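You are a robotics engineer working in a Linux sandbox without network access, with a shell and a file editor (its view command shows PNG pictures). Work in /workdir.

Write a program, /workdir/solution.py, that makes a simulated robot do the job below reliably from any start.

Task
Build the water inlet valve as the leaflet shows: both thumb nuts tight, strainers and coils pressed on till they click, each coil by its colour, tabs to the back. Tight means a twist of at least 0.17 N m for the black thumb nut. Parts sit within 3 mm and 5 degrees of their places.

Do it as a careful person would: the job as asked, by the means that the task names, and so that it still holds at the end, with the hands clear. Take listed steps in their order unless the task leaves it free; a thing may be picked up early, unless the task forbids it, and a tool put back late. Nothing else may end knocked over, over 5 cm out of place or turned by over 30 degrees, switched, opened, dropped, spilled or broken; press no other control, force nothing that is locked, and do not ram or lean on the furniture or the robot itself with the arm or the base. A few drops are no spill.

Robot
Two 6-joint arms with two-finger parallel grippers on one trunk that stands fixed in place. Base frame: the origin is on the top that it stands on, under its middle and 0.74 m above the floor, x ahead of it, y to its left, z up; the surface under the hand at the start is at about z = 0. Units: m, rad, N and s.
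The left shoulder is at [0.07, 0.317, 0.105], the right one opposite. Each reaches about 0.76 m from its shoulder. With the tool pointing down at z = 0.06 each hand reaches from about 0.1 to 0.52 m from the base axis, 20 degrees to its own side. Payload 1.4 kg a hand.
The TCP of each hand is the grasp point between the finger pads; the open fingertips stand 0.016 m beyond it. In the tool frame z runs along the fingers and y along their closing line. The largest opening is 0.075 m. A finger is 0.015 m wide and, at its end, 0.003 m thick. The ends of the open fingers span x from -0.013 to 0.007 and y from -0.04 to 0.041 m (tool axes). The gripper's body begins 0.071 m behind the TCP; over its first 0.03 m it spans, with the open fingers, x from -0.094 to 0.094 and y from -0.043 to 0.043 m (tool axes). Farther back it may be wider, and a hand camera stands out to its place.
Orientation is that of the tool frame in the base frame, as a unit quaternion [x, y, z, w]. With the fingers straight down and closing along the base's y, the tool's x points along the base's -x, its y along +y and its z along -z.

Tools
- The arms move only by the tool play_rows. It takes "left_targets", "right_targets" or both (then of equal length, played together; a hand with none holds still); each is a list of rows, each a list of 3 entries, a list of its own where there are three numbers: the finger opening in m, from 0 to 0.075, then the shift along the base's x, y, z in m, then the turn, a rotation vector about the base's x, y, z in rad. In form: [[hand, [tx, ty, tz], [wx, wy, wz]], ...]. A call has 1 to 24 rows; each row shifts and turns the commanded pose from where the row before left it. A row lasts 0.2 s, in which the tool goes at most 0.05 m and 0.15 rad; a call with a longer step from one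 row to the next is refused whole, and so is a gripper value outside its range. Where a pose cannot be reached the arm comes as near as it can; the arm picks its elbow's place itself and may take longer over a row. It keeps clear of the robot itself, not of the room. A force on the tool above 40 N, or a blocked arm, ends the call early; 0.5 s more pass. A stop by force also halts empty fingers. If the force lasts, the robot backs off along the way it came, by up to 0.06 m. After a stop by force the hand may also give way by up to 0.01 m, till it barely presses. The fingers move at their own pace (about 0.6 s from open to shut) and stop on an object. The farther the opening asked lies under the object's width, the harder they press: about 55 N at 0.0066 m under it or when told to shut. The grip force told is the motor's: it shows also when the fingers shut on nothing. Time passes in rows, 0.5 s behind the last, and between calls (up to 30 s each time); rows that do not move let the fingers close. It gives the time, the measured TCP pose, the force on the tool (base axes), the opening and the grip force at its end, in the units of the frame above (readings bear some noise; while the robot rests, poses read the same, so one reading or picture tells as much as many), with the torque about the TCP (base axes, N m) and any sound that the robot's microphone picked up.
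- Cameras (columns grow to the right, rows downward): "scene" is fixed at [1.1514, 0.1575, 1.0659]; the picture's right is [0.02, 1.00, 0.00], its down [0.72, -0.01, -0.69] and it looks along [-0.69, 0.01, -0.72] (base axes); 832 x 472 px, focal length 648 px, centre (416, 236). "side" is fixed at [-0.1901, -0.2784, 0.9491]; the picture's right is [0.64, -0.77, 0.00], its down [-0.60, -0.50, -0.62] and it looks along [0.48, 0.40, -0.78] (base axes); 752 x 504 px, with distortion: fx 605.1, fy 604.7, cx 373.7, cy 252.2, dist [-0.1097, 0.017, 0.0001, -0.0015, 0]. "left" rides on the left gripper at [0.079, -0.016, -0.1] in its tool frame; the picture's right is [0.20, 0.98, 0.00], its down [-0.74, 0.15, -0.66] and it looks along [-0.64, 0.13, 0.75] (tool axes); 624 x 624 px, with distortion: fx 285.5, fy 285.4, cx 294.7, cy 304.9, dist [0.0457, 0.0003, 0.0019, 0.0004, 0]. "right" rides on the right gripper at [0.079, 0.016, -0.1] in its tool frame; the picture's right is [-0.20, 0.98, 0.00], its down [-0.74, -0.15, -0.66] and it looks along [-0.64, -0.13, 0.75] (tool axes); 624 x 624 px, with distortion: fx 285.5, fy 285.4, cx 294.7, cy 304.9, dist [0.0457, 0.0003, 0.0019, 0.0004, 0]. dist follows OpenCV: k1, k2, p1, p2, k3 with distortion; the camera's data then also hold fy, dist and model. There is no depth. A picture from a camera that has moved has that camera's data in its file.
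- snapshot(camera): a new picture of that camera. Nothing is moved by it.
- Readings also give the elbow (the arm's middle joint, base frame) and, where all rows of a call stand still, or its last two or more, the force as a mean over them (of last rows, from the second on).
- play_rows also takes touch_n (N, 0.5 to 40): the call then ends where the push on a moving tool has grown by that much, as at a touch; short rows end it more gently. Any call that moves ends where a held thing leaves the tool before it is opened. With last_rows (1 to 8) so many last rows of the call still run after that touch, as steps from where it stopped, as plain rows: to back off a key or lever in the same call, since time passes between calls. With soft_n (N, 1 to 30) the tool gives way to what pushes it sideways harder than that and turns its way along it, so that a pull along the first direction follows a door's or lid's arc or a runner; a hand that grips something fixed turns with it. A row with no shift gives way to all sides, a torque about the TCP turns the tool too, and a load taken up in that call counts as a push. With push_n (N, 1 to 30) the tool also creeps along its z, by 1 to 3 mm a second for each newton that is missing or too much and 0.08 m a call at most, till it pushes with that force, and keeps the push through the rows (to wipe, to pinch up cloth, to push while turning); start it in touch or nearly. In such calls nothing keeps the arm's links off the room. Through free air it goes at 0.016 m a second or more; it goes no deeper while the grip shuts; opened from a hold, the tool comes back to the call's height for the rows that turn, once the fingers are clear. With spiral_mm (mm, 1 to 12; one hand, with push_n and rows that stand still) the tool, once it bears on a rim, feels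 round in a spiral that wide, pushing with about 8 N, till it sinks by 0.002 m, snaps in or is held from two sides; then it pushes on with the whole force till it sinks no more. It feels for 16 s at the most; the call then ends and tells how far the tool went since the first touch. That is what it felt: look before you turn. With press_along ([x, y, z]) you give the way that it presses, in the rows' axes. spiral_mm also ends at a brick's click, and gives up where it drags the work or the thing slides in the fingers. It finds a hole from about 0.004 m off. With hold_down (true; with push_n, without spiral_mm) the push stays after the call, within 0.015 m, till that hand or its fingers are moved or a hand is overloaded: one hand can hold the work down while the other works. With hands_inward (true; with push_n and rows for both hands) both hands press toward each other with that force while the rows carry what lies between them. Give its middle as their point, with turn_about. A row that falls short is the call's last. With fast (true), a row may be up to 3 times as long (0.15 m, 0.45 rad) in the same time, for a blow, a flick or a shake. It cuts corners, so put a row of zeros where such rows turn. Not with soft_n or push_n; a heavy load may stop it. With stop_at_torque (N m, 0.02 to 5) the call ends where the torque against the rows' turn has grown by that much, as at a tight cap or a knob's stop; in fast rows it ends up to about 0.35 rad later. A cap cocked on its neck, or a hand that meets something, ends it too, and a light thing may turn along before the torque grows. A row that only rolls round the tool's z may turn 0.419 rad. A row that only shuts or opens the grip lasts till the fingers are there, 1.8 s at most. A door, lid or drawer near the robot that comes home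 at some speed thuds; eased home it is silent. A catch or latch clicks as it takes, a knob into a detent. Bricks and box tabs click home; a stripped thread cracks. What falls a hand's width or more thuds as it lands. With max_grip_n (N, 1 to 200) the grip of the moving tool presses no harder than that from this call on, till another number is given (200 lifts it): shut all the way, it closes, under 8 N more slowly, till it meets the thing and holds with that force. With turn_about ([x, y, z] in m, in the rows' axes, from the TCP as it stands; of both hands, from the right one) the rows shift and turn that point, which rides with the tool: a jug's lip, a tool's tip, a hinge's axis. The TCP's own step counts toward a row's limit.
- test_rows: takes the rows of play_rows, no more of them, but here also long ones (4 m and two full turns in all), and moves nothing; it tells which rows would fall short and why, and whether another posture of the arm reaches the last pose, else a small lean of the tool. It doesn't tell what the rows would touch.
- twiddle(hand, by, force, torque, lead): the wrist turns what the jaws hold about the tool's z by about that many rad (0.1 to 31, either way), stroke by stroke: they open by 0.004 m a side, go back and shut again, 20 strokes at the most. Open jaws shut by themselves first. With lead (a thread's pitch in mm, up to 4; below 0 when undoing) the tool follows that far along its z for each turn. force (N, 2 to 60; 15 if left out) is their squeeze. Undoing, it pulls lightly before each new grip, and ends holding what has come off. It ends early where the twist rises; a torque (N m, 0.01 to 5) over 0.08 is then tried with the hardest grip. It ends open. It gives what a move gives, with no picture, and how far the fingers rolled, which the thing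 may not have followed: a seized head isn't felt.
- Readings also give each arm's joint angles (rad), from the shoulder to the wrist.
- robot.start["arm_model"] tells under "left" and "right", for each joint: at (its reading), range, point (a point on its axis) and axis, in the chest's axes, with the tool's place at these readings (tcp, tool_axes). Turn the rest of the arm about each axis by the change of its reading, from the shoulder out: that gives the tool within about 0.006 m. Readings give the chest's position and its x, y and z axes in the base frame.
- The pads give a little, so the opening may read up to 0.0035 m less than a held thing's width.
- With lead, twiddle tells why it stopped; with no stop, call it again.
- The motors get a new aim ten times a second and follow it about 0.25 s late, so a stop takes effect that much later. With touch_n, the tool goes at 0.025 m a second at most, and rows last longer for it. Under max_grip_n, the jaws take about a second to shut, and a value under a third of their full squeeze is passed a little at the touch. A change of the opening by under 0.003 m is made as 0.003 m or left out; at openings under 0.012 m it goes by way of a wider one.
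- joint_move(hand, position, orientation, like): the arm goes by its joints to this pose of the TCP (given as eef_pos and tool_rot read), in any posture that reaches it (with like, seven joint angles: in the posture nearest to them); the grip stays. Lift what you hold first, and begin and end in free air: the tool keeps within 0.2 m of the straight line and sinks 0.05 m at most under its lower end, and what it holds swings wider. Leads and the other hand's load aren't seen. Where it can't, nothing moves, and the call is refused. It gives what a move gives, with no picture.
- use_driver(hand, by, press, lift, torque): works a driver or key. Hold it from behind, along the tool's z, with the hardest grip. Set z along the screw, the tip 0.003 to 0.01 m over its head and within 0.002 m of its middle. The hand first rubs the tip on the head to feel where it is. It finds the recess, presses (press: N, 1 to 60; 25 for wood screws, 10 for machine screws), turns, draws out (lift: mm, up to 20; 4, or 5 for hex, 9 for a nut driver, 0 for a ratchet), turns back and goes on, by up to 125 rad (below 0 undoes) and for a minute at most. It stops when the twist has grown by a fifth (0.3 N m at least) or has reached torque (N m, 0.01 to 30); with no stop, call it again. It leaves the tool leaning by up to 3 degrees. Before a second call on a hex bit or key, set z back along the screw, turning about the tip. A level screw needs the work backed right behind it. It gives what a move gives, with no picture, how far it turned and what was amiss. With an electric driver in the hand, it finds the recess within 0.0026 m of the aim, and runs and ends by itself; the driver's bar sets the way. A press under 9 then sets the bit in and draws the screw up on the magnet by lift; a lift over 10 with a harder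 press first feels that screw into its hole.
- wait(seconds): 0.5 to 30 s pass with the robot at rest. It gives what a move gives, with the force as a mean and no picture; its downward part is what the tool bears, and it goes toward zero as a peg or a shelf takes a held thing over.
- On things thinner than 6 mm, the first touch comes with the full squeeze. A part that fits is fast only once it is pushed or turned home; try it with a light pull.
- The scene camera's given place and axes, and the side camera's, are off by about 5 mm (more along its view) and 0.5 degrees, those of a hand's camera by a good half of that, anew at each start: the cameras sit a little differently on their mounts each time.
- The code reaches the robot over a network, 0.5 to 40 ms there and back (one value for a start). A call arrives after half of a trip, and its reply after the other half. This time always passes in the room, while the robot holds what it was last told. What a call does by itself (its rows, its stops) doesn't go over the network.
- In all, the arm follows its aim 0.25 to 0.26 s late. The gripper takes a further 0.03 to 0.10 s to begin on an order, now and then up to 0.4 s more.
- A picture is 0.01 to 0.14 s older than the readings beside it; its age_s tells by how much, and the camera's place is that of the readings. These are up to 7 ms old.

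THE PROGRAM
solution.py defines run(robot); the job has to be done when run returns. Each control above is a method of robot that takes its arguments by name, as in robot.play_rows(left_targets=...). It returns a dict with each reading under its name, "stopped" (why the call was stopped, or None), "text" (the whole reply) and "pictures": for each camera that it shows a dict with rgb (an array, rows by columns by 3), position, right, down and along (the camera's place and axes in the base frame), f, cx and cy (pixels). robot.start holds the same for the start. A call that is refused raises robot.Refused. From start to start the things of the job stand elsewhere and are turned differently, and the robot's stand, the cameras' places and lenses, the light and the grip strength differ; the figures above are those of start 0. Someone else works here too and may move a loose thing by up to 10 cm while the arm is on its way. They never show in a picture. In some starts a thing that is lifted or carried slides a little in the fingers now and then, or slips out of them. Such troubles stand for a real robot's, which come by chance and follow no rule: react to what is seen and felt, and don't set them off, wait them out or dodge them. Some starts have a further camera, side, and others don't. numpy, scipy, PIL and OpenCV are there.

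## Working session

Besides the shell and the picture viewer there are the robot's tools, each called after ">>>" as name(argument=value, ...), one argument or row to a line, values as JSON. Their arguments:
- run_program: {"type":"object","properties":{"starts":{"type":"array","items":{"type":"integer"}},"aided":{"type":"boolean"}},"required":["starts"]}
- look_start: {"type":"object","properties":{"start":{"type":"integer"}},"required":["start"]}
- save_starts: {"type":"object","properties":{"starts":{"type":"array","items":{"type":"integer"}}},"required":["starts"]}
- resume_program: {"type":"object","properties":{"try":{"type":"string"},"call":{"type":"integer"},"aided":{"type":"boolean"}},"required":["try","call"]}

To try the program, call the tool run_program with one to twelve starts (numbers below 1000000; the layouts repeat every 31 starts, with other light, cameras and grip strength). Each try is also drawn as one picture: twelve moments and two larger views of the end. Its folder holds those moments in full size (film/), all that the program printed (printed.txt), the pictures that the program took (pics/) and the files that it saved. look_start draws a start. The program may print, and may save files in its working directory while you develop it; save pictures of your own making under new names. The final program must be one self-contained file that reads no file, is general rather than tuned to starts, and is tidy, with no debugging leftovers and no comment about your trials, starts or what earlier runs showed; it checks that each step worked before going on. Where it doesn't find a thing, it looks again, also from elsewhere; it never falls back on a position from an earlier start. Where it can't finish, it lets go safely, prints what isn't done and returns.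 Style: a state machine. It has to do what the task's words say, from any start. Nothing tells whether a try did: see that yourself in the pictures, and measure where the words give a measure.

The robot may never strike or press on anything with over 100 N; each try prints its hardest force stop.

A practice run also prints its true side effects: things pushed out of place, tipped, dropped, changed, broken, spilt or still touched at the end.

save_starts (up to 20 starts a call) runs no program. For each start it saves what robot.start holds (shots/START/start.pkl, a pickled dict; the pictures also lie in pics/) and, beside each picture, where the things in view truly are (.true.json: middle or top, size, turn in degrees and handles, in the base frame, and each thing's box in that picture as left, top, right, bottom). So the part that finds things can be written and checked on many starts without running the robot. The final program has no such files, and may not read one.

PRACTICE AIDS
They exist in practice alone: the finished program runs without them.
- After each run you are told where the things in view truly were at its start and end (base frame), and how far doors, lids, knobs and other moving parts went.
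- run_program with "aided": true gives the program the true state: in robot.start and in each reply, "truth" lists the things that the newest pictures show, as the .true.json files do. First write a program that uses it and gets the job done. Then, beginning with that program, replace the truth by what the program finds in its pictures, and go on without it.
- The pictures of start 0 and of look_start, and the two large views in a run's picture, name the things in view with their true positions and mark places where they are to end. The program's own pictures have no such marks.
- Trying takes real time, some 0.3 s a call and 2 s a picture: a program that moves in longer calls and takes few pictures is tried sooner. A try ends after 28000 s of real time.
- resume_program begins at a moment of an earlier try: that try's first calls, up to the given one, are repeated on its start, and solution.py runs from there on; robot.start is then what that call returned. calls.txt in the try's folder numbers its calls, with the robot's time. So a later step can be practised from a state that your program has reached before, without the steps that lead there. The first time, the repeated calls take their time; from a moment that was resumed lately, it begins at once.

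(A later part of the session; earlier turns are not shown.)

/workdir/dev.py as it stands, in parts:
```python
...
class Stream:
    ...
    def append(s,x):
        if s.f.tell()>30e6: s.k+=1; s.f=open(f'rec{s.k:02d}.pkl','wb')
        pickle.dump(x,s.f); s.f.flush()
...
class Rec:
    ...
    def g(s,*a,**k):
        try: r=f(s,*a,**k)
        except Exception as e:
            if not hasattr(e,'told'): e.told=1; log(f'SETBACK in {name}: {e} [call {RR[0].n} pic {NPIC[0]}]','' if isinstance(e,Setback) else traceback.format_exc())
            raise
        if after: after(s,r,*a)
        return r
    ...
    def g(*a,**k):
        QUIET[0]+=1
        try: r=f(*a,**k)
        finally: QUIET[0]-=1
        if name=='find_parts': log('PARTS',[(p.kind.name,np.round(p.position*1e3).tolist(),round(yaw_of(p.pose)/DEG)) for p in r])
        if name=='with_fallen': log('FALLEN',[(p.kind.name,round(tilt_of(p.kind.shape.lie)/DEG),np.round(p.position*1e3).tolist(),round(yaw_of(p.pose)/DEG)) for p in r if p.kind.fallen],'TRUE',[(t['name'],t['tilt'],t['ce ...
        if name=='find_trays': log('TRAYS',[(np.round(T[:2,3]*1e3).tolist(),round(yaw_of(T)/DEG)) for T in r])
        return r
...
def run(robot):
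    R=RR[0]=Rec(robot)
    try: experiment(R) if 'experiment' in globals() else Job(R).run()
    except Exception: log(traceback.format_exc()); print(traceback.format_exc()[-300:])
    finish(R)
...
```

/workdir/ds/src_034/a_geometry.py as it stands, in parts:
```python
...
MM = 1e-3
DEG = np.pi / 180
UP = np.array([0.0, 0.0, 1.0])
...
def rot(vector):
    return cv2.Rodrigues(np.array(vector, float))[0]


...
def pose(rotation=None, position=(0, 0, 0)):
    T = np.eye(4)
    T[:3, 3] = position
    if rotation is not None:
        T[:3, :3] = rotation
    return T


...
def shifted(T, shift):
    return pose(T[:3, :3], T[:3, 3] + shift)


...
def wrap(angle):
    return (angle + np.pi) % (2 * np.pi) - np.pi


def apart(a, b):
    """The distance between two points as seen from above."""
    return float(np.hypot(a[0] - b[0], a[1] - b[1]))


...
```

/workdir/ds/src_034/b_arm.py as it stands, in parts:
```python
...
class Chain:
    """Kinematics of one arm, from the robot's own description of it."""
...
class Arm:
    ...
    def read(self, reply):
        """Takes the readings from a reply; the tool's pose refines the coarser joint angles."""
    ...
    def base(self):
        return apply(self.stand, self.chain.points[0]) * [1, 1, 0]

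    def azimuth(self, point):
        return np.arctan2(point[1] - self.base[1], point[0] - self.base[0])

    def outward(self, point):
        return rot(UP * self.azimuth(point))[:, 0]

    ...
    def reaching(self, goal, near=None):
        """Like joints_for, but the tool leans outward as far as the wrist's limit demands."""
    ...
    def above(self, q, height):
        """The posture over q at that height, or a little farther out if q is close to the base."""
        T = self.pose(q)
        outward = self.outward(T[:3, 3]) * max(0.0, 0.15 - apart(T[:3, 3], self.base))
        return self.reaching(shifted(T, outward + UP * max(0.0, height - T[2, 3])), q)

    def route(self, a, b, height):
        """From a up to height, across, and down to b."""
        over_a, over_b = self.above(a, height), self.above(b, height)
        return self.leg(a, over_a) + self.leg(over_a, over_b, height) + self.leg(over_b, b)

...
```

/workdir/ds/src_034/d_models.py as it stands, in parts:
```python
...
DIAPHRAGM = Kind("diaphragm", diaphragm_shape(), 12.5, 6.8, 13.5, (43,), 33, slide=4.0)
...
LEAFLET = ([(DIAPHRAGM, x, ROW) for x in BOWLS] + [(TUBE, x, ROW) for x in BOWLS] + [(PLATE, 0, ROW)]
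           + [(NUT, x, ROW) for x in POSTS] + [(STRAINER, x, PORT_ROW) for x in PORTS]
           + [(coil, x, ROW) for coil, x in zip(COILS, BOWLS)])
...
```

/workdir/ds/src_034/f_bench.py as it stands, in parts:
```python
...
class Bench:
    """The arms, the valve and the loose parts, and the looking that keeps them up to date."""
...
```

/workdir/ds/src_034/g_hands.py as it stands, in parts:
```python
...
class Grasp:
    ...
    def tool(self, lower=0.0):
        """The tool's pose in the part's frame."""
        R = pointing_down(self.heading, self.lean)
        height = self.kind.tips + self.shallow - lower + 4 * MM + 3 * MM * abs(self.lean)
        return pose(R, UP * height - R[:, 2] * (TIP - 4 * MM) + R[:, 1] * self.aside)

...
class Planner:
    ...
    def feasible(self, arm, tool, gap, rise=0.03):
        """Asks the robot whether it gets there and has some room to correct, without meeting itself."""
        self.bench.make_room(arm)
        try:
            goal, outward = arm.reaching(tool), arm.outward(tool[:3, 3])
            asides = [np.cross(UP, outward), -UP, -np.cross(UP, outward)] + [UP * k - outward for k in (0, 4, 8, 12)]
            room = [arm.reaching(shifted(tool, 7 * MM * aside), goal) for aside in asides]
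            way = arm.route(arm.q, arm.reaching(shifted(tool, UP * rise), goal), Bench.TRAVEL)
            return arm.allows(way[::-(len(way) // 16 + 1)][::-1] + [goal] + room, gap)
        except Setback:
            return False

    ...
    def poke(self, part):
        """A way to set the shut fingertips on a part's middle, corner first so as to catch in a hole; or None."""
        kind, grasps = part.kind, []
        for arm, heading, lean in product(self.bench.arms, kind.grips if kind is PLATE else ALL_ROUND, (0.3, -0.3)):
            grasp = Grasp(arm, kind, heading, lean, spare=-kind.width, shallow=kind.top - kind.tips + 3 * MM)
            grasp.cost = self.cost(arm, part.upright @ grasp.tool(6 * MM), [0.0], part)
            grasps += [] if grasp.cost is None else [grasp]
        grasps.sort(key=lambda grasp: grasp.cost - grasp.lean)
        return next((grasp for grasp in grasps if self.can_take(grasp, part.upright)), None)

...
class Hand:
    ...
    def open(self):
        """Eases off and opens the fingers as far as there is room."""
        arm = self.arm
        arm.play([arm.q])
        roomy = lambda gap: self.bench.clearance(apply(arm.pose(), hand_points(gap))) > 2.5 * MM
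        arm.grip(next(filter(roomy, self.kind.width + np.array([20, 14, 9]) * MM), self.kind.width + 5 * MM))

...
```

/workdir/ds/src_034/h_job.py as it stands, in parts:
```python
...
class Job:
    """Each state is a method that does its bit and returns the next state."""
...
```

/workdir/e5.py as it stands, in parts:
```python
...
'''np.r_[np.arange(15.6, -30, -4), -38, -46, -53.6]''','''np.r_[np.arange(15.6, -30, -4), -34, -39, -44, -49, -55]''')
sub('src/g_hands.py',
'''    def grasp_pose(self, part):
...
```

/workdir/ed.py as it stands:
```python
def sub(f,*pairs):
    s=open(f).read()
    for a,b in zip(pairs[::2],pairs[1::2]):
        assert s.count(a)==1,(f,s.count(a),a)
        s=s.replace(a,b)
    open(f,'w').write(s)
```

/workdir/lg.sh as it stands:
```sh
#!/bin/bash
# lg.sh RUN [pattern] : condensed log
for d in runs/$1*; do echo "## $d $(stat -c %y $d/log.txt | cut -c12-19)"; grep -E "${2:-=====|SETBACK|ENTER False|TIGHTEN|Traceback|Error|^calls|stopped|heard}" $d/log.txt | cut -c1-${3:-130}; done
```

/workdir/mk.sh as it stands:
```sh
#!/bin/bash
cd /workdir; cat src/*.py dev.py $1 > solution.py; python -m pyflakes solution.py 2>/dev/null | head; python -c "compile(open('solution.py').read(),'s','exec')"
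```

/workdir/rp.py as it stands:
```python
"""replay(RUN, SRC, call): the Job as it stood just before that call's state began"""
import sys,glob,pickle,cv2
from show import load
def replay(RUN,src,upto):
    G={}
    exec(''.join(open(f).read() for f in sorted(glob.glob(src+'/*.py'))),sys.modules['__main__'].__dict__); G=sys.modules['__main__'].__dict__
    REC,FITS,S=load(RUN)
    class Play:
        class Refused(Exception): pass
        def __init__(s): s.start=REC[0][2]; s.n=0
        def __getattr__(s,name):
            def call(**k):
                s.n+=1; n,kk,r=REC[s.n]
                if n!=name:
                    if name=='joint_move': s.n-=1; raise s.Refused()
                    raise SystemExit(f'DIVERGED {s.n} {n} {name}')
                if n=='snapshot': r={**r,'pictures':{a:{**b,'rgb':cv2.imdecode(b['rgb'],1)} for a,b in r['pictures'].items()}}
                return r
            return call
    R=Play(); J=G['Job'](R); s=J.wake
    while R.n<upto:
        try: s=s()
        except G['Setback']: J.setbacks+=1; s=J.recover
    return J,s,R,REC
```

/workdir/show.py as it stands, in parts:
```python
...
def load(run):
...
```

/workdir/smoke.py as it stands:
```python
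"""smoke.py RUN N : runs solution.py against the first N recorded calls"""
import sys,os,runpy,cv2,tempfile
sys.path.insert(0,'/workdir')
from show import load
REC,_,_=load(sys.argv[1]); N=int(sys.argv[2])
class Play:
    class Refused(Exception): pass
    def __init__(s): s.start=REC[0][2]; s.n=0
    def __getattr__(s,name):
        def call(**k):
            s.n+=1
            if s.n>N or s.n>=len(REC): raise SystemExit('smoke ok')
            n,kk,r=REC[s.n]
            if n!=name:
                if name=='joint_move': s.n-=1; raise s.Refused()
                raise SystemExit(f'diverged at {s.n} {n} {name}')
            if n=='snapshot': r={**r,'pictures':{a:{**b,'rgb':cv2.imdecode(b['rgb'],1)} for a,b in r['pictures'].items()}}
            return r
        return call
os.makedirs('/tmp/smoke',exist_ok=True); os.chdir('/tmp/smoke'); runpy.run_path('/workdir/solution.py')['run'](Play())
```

```bash
cd /workdir && cat > t102.py <<'E'
from rp import replay
J,s,R,REC=replay('034_start9','ds/src_034',240)
while s.__name__!='choose': s=s()
b=J.bench; P=J.planner; p=[p for p in b.parts if p.kind is DIAPHRAGM][0]; a=b.arms[0]; az=a.azimuth(p.position)
f=P.can_take
def show(n,T):
    T=T.copy(); o=[]
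    for r in REC[n][1]['left_targets']:
        T=pose(rot(r[2])@T[:3,:3],T[:3,3]+r[1]); o.append((round(apart(T[:3,3],(.06,.3))*1e3),round(T[2,3]*1e3)))
    print(n,o); return T
def ct(g,T):
    r=f(g,T)
    if r and g.arm is a: print(round(wrap(g.heading-az)/DEG),g.lean,g.aside,REC[R.n][2]['text']); show(R.n,a.chain.pose(a.aim))
    return r
P.can_take=ct
s=s()
print(REC[397][0]); show(398,a.chain.pose(a.q)); print(REC[398][2]['text'][:900])
E
python t102.py
```

```text
44 -0.23 -0.021249999999999998 every row is in reach
394 [(259, 149), (231, 147), (199, 144), (170, 141), (148, 137), (140, 128), (114, 82), (99, 56), (99, 26), (99, 26), (99, 19), (100, 26), (92, 26), (92, 54), (93, 82), (93, 110)]
44 -0.23 -0.021249999999999998 every row is in reach
395 [(264, 149), (263, 148), (261, 146), (259, 145), (257, 143), (256, 142), (254, 141), (253, 140), (252, 139), (250, 138), (250, 137), (249, 128), (250, 82), (250, 55), (250, 25), (250, 25), (250, 18), (250, 25), (243, 25), (243, 53), (242, 81), (242, 109)]
joint_move
398 [(265, 150), (253, 150), (242, 149), (225, 148), (209, 146), (194, 145), (179, 143), (165, 141), (151, 139), (143, 137), (139, 136), (138, 126), (127, 107), (112, 79), (101, 60), (96, 50), (96, 50), (99, 55), (99, 55), (99, 55), (99, 55)]
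t: 449.5
left_eef_pos: [0.1554, 0.3724, 0.0944]
left_tool_rot: [-0.683, 0.722, -0.084, -0.069]
left_wrist_force: [-1.3, 0.9, -1.4]
left_ft_torque: [0.09, 0.02, -0.09]
left_finger_gap: 0.0749
left_gripper_force: 0.1
left_joint angles: [-1.007, -0.298, 0.0, 2.258, 1.358, 1.443, 0.497]
left_elbow: [0.0291, 0.2511, 0.357]
right_eef_pos: [0.2988, -0.4621, 0.1532]
right_tool_rot: [0.304, 0.949, -0.025, 0.084]
right_wrist_force: [-1.4, 0.7, -0.3]
right_ft_torque: [-0.01, -0.03, -0.04]
right_finger_gap: 0.0172
right_gripper_force: 0.1
right_joint angles: [-0.6, 0.073, 0.0, 1.623, 1.269, 1.571, 0.019]
right_elbow: [0.0921, -0.322, 0.3679]
left joints allow a turn about the tool's z of: [2.967, -1.222]
chest position: [-0.0, 0.0001, 0.105]
chest axes: [[1.0, 0.0, 0.0], [0.0, 1.0, 0.0], [0.0, 0.0, 1.0]]
stops so far: 1
stopped in row 16 (left hand): the arm was blocked (arm near the robot's body); 
```

```bash
cd /workdir && grep -H -A12 "=====.*lean -0.69" runs/*/log.txt | grep -E "=====|TAKEN|SETBACK|settle" | cut -c1-210 | head -50
```

```text
runs/023_start26/log.txt:===== diaphragm at +46 mm call 472 t 475.3 wall 552 left part [137.35 370.02   3.6 ] heading 30 lean -0.69 cost 1.85 place (array([150.,  40.]), -15)
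runs/023_start26/log.txt-SETBACK in pick: the diaphragm is no longer where it was [call 475 pic 63] 
runs/027_start22/log.txt:===== white coil at +0 mm call 361 t 565.4 wall 622 right part [ 247.6  -311.14    1.43] heading 0 lean -0.69 cost 21.24 place (array([ 252.9 , -309.17]), 75)
runs/027_start22/log.txt-   settle True calls=1 from [ 1.92 -3.9  -3.81] [-0.23 -0.66 -0.48] to [ 0.16 -0.02  1.52] [-0.01 -0.39  0.24]
runs/027_start22/log.txt- TAKEN gap 0.0312 held [-6.28 -0.05 19.26] tilt 0.7
runs/027_start22/log.txt-   settle True calls=1 from [4.47 1.64 1.03] [ 0.32 -0.77  0.08] to [0.85 1.45 1.14] [ 0.43  0.16 -0.16]
runs/027_start22/log.txt:===== thumb nut at -88 mm call 2216 t 1467.6 wall 1834 right part [ 390.43 -378.46    3.1 ] heading 0 lean -0.69 cost 3.17 place (array([ 387.67, -388.7 ]), -105)
runs/027_start22/log.txt-   settle True calls=4 from [ 1.36 -1.74 -5.85] [-0.38 -0.08 -0.21] to [-0.37  0.52  1.08] [-0.04  0.11 -0.17]
runs/027_start22/log.txt- TAKEN gap 0.0239 held [-4.87 -0.01 18.08] tilt 0.0
runs/027_start22/log.txt-   settle True calls=0 from [ 1.57  0.34 -1.31] [-0.49 -0.08  0.21] to [ 1.57  0.34 -1.31] [-0.49 -0.08  0.21]
runs/027_start28/log.txt:===== guide tube at -46 mm call 1314 t 673.7 wall 881 left part [180.07  82.45   2.2 ] heading 0 lean -0.69 cost 5.95 place (array([142.87, 100.  ]), 0)
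runs/027_start28/log.txt-SETBACK in pick: the guide tube is no longer where it was [call 1320 pic 60] 
runs/027_start28/log.txt:===== guide tube at -46 mm call 1360 t 745.4 wall 967 left part [180.25  84.7    2.7 ] heading 0 lean -0.69 cost 8.92 place (array([142.87, 100.  ]), 0)
runs/027_start28/log.txt-SETBACK in pick: the guide tube is no longer where it was [call 1366 pic 65] 
runs/027_start28/log.txt-===== guide tube at -46 mm call 1391 t 794.3 wall 1030 right part [179.84  84.37   3.6 ] heading 0 lean -0.23 cost 11.58 place (array([119.02, -77.58]), 15)
runs/030_start21/log.txt:===== white coil at +0 mm call 1009 t 1337.7 wall 1770 left part [225.42 134.71   3.03] heading 0 lean -0.69 cost 7.00 place (array([248.79, 113.04]), 15)
runs/030_start21/log.txt-   settle True calls=2 from [-0.71 -1.64 -4.  ] [-0.52 -0.49 -0.45] to [-0.42  0.2  -1.44] [ 0.82  0.   -0.11]
runs/030_start21/log.txt- TAKEN gap 0.0391 held [-13.87  -0.22  27.69] tilt 0.4
runs/030_start21/log.txt-   settle True calls=0 from [ 2.47 -0.37  0.24] [-0.53 -0.43  0.38] to [ 2.47 -0.37  0.24] [-0.53 -0.43  0.38]
runs/030_start21/log.txt-===== white coil at +0 mm call 1064 t 1427.2 wall 1871 left part [229.23 118.03   3.08] heading 90 lean 0 cost 0.01 place None
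runs/030_start21/log.txt:===== white coil at +0 mm call 1433 t 2014.7 wall 2690 right part [ 157.55 -456.69    2.61] heading 0 lean -0.69 cost 3.32 place (array([ 293.76, -293.95]), 75)
runs/030_start21/log.txt-SETBACK in pick: the white coil is no longer where it was [call 1436 pic 232] 
runs/030_start21/log.txt:===== white coil at +0 mm call 1464 t 2069.7 wall 2753 right part [ 177.83 -456.11    1.77] heading 0 lean -0.69 cost 3.33 place (array([ 293.76, -293.95]), 75)
runs/030_start21/log.txt-   settle True calls=7 from [ 6.84 -3.7  -3.59] [-0.29 -0.24  3.53] to [ 0.13 -0.16 -0.37] [-0.38 -0.5  -0.1 ]
runs/030_start21/log.txt-   settle True calls=1 from [ 0.13 -0.16 -2.87] [-0.38 -0.5  -0.1 ] to [ 0.05  0.14 -0.58] [-0.08 -0.39 -0.11]
runs/030_start21/log.txt-SETBACK in take: the fingers did not close on the white coil [call 1482 pic 237] 
runs/030_start21/log.txt-===== white coil at +0 mm call 1506 t 2126.4 wall 2807 right part [ -29.67 -453.17    3.1 ] heading 0 lean 0 cost 10.94 place (array([ 291.8, -301.3]), 75)
runs/030_start21/log.txt-SETBACK in pick: the white coil is no longer where it was [call 1510 pic 240] 
runs/030_start3/log.txt:===== white coil at +0 mm call 1342 t 1930.7 wall 2554 right part [ 281.36 -304.17    0.16] heading 0 lean -0.69 cost 3.12 place (array([ 290.  , -328.55]), -90)
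runs/030_start3/log.txt-   settle True calls=1 from [ 2.49  0.62 -3.21] [-0.25 -0.37  0.23] to [ 0.4  -0.39  1.09] [-0.45  0.12  0.2 ]
runs/030_start3/log.txt- TAKEN gap 0.0391 held [-8.27  0.1  22.49] tilt 0.4
runs/030_start3/log.txt-   settle True calls=1 from [ 0.54 -1.14  1.35] [-0.81 -0.47  0.35] to [ 0.34 -1.23  0.87] [-0.42 -0.4  -0.02]
runs/030_start3/log.txt-===== white coil at +0 mm call 1392 t 2007.5 wall 2639 right part [ 283.75 -306.19    0.18] heading 90 lean 0 cost 0.00 place (array([130.,   6.]), -90)
runs/030_start3/log.txt:===== white coil at +0 mm call 1564 t 2272.1 wall 2937 right part [ 235.86 -308.23    3.08] heading 0 lean -0.69 cost 3.37 place (array([ 233.76, -299.95]), 75)
runs/030_start3/log.txt-   settle True calls=1 from [ 2.73 -0.79 -4.95] [-0.12 -0.38  0.18] to [ 0.61  0.15 -1.08] [0.14 0.15 0.2 ]
runs/030_start3/log.txt- TAKEN gap 0.031 held [-10.38   0.01  23.61] tilt 0.8
runs/030_start3/log.txt-   settle True calls=1 from [2.44 0.41 0.8 ] [ 0.36 -0.69 -0.14] to [-1.29  0.08  0.39] [0.07 0.3  0.01]
runs/030_start3/log.txt:===== white coil at +0 mm call 1613 t 2346.9 wall 3015 right part [ 220.21 -318.29    1.21] heading 180 lean -0.69 cost 21.25 place (array([ 232.9 , -303.17]), -105)
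runs/030_start3/log.txt-   settle True calls=2 from [ 3.16 -2.17 -4.02] [-0.26 -0.58 -0.09] to [0.69 0.43 1.18] [ 0.42  0.05 -0.12]
runs/030_start3/log.txt- TAKEN gap 0.031 held [-6.   -0.06 19.84] tilt 0.4
runs/030_start3/log.txt-   settle True calls=1 from [2.51 1.94 0.9 ] [ 0.37 -0.62  0.13] to [ 1.82 -0.09  0.38] [-0.08 -0.39 -0.01]
runs/030_start3/log.txt:===== white coil at +0 mm call 1664 t 2430.5 wall 3107 right part [ 225.52 -316.79   -4.12] heading 0 lean -0.69 cost 3.26 place (array([ 237.13, -287.38]), 75)
runs/030_start3/log.txt-   settle False calls=10 from [ 3.63  2.23 -4.25] [ 0.29 -0.99  0.23] to [ 3.15  2.32 -4.01] [ 0.27 -0.85  0.27]
runs/030_start3/log.txt-   settle False calls=10 from [ 3.15  2.32 -4.01] [ 0.27 -0.85  0.27] to [ 3.05  2.05 -3.79] [ 0.22 -0.71  0.4 ]
runs/030_start3/log.txt-SETBACK in take: the fingers did not get round the white coil [call 1691 pic 263] 
runs/030_start3/log.txt:===== white coil at +0 mm call 1711 t 2506.3 wall 3213 right part [ 228.96 -314.06   -3.97] heading 0 lean -0.69 cost 6.09 place (array([ 237.13, -287.38]), 75)
runs/030_start3/log.txt-   settle False calls=10 from [ 2.62  1.25 -3.97] [ 0.22 -0.77  0.12] to [ 0.29  0.5  -3.13] [ 0.49 -0.47  0.21]
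runs/030_start3/log.txt- TAKEN gap 0.031 held [-21.09  -0.17  34.72] tilt 1.3
runs/030_start3/log.txt-   settle True calls=1 from [2.09 1.93 0.63] [ 0.48 -0.53 -0.09] to [ 0.74 -0.27 -0.34] [-0.29 -0.08  0.08]
runs/030_start8/log.txt:===== white coil at +0 mm call 1332 t 1905.3 wall 2464 right part [ 205.61 -508.53    1.29] heading 0 lean -0.69 cost 6.88 place (array([ 222.6 , -530.73]), 30)
```

```bash
cd /workdir && cat > e6.py <<'E'
from ed import sub
sub('src/b_arm.py',
'''        """The posture over q at that height, or a little farther out if q is close to the base."""''',
'''        """The posture over q at that height, or farther out if q is close to the base."""''',
'''self.outward(T[:3, 3]) * max(0.0, 0.15 - apart''','''self.outward(T[:3, 3]) * 2 * max(0.0, 0.15 - apart''')
sub('src/g_hands.py',
'''            goal, outward = arm.reaching(tool), arm.outward(tool[:3, 3])
            asides = [np.cross(UP, outward), -UP, -np.cross(UP, outward)] + [UP * k - outward for k in (0, 4, 8, 12)]
            room = [arm.reaching(shifted(tool, 7 * MM * aside), goal) for aside in asides]
            way = arm.route(arm.q, arm.reaching(shifted(tool, UP * rise), goal), Bench.TRAVEL)
''','''            goal, inward = arm.reaching(tool), -7 * MM * arm.outward(tool[:3, 3])
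            over = arm.reaching(shifted(tool, UP * rise), goal)
            climb = (arm.pose(arm.above(over, Bench.TRAVEL)) - arm.pose(over))[:3, 3]
            asides = [np.cross(UP, inward), -7 * MM * UP, -np.cross(UP, inward), inward]
            asides += [inward + UP * rise + climb * share for share in (0, 0.3, 0.6)]
            room = [arm.reaching(shifted(tool, aside), goal) for aside in asides]
            way = arm.route(arm.q, over, Bench.TRAVEL)
''',
'''part.upright @ grasp.tool(6 * MM), [0.0], part)''','''part.upright @ grasp.tool(), [0.0], part)''')
E
python e6.py && cat > x11.py <<'E'
def experiment(R):
    del LEAFLET[3:]
    Job(R).run()
E
./mk.sh && python smoke.py 028_start52 130 && cp -r src ds/src_035 && ./mk.sh x11.py
```

```text
smoke ok
```

>>> run_program(
  starts=[9,40,102,133],
  aided=true,
)

```text
start 9: the program ran to its end; ended at 2191 s after 1922 calls; force stops 0; side effects: none; picture: runs/035_start9/film.png
truly, at the start (base frame, m): valve body middle [0.232, -0.053, 0.033], turned 178.0 degrees; diaphragm middle [0.121, 0.362, 0.007], turned 71.0 degrees; guide tube middle [0.276, 0.28, 0.027], turned -90.0 degrees; diaphragm middle [0.109, 0.186, 0.007], turned -159.0 degrees; guide tube middle [0.276, 0.21, 0.027], turned -90.0 degrees; diaphragm middle [0.206, 0.14, 0.011], turned -90.0 degrees; guide tube middle [0.276, 0.14, 0.027], turned -90.0 degrees; clamp plate middle [0.304, -0.35, 0.018], turned -90.0 degrees; black thumb nut middle [0.371, -0.29, 0.011], turned -90.0 degrees; strainer middle [0.346, 0.225, 0.013], turned -90.0 degrees; black thumb nut middle [0.371, -0.37, 0.011], turned -90.0 degrees; strainer middle [0.346, 0.155, 0.013], turned -90.0 degrees; red coil middle [0.208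, -0.378, 0.019], turned -126.0 degrees; white coil middle [0.226, -0.453, 0.019], turned 125.0 degrees; blue coil middle [0.21, -0.278, 0.019], turned -90.0 degrees; coil tray middle [0.284, -0.35, 0.008], turned -90.0 degrees
truly, at the end (base frame, m): valve body middle [0.232, -0.054, 0.033], turned 178.0 degrees; guide tube middle [0.185, -0.066, 0.06], turned 133.0 degrees; diaphragm middle [0.231, -0.068, 0.04], turned -146.0 degrees; guide tube middle [0.231, -0.068, 0.06], turned -77.0 degrees; diaphragm middle [0.277, -0.069, 0.04], turned -150.0 degrees; guide tube middle [0.277, -0.069, 0.06], turned 44.0 degrees; clamp plate middle [0.231, -0.068, 0.053], turned -2.0 degrees; black thumb nut middle [0.319, -0.071, 0.061], turned -118.0 degrees; strainer middle [0.21, -0.024, 0.034], turned -75.0 degrees; black thumb nut middle [0.143, -0.064, 0.061], turned 64.0 degrees; strainer middle [0.256, -0.026, 0.034], turned -77.0 degrees; red coil middle [0.277, -0.073, 0.07], turned 178.0 degrees; white coil middle [0.231, -0.071, 0.07], turned 178.0 degrees; blue coil middle [0.185, -0.069, 0.07], turned 178.0 degrees; coil tray middle [0.284, -0.35, 0.008], turned -90.0 degrees; seal tray middle [0.284, 0.21, 0.007], turned -90.0 degrees
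Setback: the left arm was stopped on its way.
The valve is built.

start 40: the program ran to its end; ended at 2225 s after 1878 calls; force stops 0; side effects: none; picture: runs/035_start40/film.png
truly, at the start (base frame, m): valve body middle [0.232, -0.053, 0.033], turned 178.0 degrees; diaphragm middle [0.121, 0.362, 0.007], turned 71.0 degrees; guide tube middle [0.276, 0.28, 0.027], turned -90.0 degrees; diaphragm middle [0.109, 0.186, 0.007], turned -159.0 degrees; guide tube middle [0.276, 0.21, 0.027], turned -90.0 degrees; diaphragm middle [0.206, 0.14, 0.011], turned -90.0 degrees; guide tube middle [0.276, 0.14, 0.027], turned -90.0 degrees; clamp plate middle [0.304, -0.35, 0.018], turned -90.0 degrees; black thumb nut middle [0.371, -0.29, 0.011], turned -90.0 degrees; strainer middle [0.346, 0.225, 0.013], turned -90.0 degrees; black thumb nut middle [0.371, -0.37, 0.011], turned -90.0 degrees; strainer middle [0.346, 0.155, 0.013], turned -90.0 degrees; red coil middle [0.208, -0.378, 0.019], turned -126.0 degrees; white coil middle [0.226, -0.453, 0.019], turned 125.0 degrees; blue coil middle [0.21, -0.278, 0.019], turned -90.0 degrees; coil tray middle [0.284, -0.35, 0.008], turned -90.0 degrees
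truly, at the end (base frame, m): valve body middle [0.231, -0.054, 0.033], turned 178.0 degrees; diaphragm middle [0.185, -0.066, 0.04], turned -125.0 degrees; guide tube middle [0.185, -0.066, 0.06], turned 118.0 degrees; diaphragm middle [0.232, -0.068, 0.04], turned -145.0 degrees; guide tube middle [0.231, -0.068, 0.06], turned -78.0 degrees; diaphragm middle [0.277, -0.07, 0.04], turned -152.0 degrees; guide tube middle [0.276, -0.069, 0.06], turned 178.0 degrees; clamp plate middle [0.231, -0.068, 0.053], turned -2.0 degrees; black thumb nut middle [0.319, -0.071, 0.061], turned -113.0 degrees; strainer middle [0.21, -0.024, 0.034], turned -77.0 degrees; black thumb nut middle [0.143, -0.064, 0.061], turned 66.0 degrees; strainer middle [0.256, -0.026, 0.034], turned -75.0 degrees; red coil middle [0.277, -0.073, 0.07], turned 178.0 degrees; blue coil middle [0.185, -0.07, 0.07], turned 178.0 degrees; coil tray middle [0.284, -0.35, 0.008], turned -90.0 degrees; seal tray middle [0.284, 0.21, 0.007], turned -90.0 degrees
Setback: the left arm was stopped on its way.
Setback: the guide tube at +0 mm does not go in.
The valve is built.

start 102: the program ran to its end; ended at 2409 s after 1985 calls; force stops 0; side effects: none; picture: runs/035_start102/film.png
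truly, at the start (base frame, m): valve body middle [0.232, -0.053, 0.033], turned 178.0 degrees; diaphragm middle [0.121, 0.362, 0.007], turned 71.0 degrees; guide tube middle [0.276, 0.28, 0.027], turned -90.0 degrees; diaphragm middle [0.109, 0.186, 0.007], turned -159.0 degrees; guide tube middle [0.276, 0.21, 0.027], turned -90.0 degrees; diaphragm middle [0.206, 0.14, 0.011], turned -90.0 degrees; guide tube middle [0.276, 0.14, 0.027], turned -90.0 degrees; clamp plate middle [0.304, -0.35, 0.018], turned -90.0 degrees; black thumb nut middle [0.371, -0.29, 0.011], turned -90.0 degrees; strainer middle [0.346, 0.225, 0.013], turned -90.0 degrees; black thumb nut middle [0.371, -0.37, 0.011], turned -90.0 degrees; strainer middle [0.346, 0.155, 0.013], turned -90.0 degrees; red coil middle [0.208, -0.378, 0.019], turned -126.0 degrees; white coil middle [0.226, -0.453, 0.019], turned 125.0 degrees; blue coil middle [0.21, -0.278, 0.019], turned -90.0 degrees; coil tray middle [0.284, -0.35, 0.008], turned -90.0 degrees
truly, at the end (base frame, m): valve body middle [0.231, -0.054, 0.033], turned 178.0 degrees; diaphragm middle [0.186, -0.066, 0.04], turned -51.0 degrees; guide tube middle [0.184, -0.066, 0.06], turned 117.0 degrees; diaphragm middle [0.231, -0.067, 0.04], turned -147.0 degrees; guide tube middle [0.23, -0.068, 0.06], turned -78.0 degrees; diaphragm middle [0.277, -0.07, 0.04], turned -152.0 degrees; guide tube middle [0.276, -0.069, 0.06], turned 43.0 degrees; clamp plate middle [0.23, -0.068, 0.053], turned -2.0 degrees; black thumb nut middle [0.319, -0.071, 0.061], turned -116.0 degrees; strainer middle [0.209, -0.024, 0.034], turned -77.0 degrees; black thumb nut middle [0.143, -0.064, 0.061], turned -119.0 degrees; strainer middle [0.255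, -0.026, 0.034], turned -77.0 degrees; red coil middle [0.277, -0.073, 0.07], turned 178.0 degrees; white coil middle [0.231, -0.071, 0.07], turned 178.0 degrees; blue coil middle [0.185, -0.07, 0.07], turned 178.0 degrees; coil tray middle [0.284, -0.35, 0.008], turned -90.0 degrees
Setback: the left arm was stopped on its way.
Setback: the clamp plate slipped out of the fingers.
Setback: the thumb nut is no longer where it was.
Setback: the blue coil slipped out of the fingers.
The valve is built.

start 133: the program ran to its end; ended at 2107 s after 1853 calls; force stops 0; side effects: none; picture: runs/035_start133/film.png
truly, at the start (base frame, m): valve body middle [0.232, -0.053, 0.033], turned 178.0 degrees; diaphragm middle [0.121, 0.362, 0.007], turned 71.0 degrees; guide tube middle [0.276, 0.28, 0.027], turned -90.0 degrees; diaphragm middle [0.109, 0.186, 0.007], turned -159.0 degrees; guide tube middle [0.276, 0.21, 0.027], turned -90.0 degrees; diaphragm middle [0.206, 0.14, 0.011], turned -90.0 degrees; guide tube middle [0.276, 0.14, 0.027], turned -90.0 degrees; clamp plate middle [0.304, -0.35, 0.018], turned -90.0 degrees; black thumb nut middle [0.371, -0.29, 0.011], turned -90.0 degrees; strainer middle [0.346, 0.225, 0.013], turned -90.0 degrees; black thumb nut middle [0.371, -0.37, 0.011], turned -90.0 degrees; strainer middle [0.346, 0.155, 0.013], turned -90.0 degrees; red coil middle [0.208, -0.378, 0.019], turned -126.0 degrees; white coil middle [0.226, -0.453, 0.019], turned 125.0 degrees; blue coil middle [0.21, -0.278, 0.019], turned -90.0 degrees; coil tray middle [0.284, -0.35, 0.008], turned -90.0 degrees
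truly, at the end (base frame, m): valve body middle [0.231, -0.054, 0.033], turned 178.0 degrees; diaphragm middle [0.185, -0.066, 0.04], turned -47.0 degrees; guide tube middle [0.184, -0.067, 0.06], turned -76.0 degrees; diaphragm middle [0.231, -0.068, 0.04], turned -146.0 degrees; guide tube middle [0.23, -0.068, 0.06], turned -77.0 degrees; diaphragm middle [0.277, -0.07, 0.04], turned -152.0 degrees; guide tube middle [0.276, -0.07, 0.06], turned 178.0 degrees; clamp plate middle [0.231, -0.068, 0.053], turned -2.0 degrees; black thumb nut middle [0.319, -0.071, 0.061], turned -114.0 degrees; strainer middle [0.209, -0.024, 0.034], turned -76.0 degrees; black thumb nut middle [0.143, -0.065, 0.061], turned 63.0 degrees; strainer middle [0.255, -0.026, 0.034], turned -77.0 degrees; red coil middle [0.277, -0.073, 0.07], turned 178.0 degrees; white coil middle [0.231, -0.072, 0.07], turned 178.0 degrees; blue coil middle [0.185, -0.07, 0.07], turned 178.0 degrees; coil tray middle [0.284, -0.35, 0.008], turned -90.0 degrees
Setback: the left arm was stopped on its way.
Setback: the guide tube is no longer where it was.
The valve is built.
```

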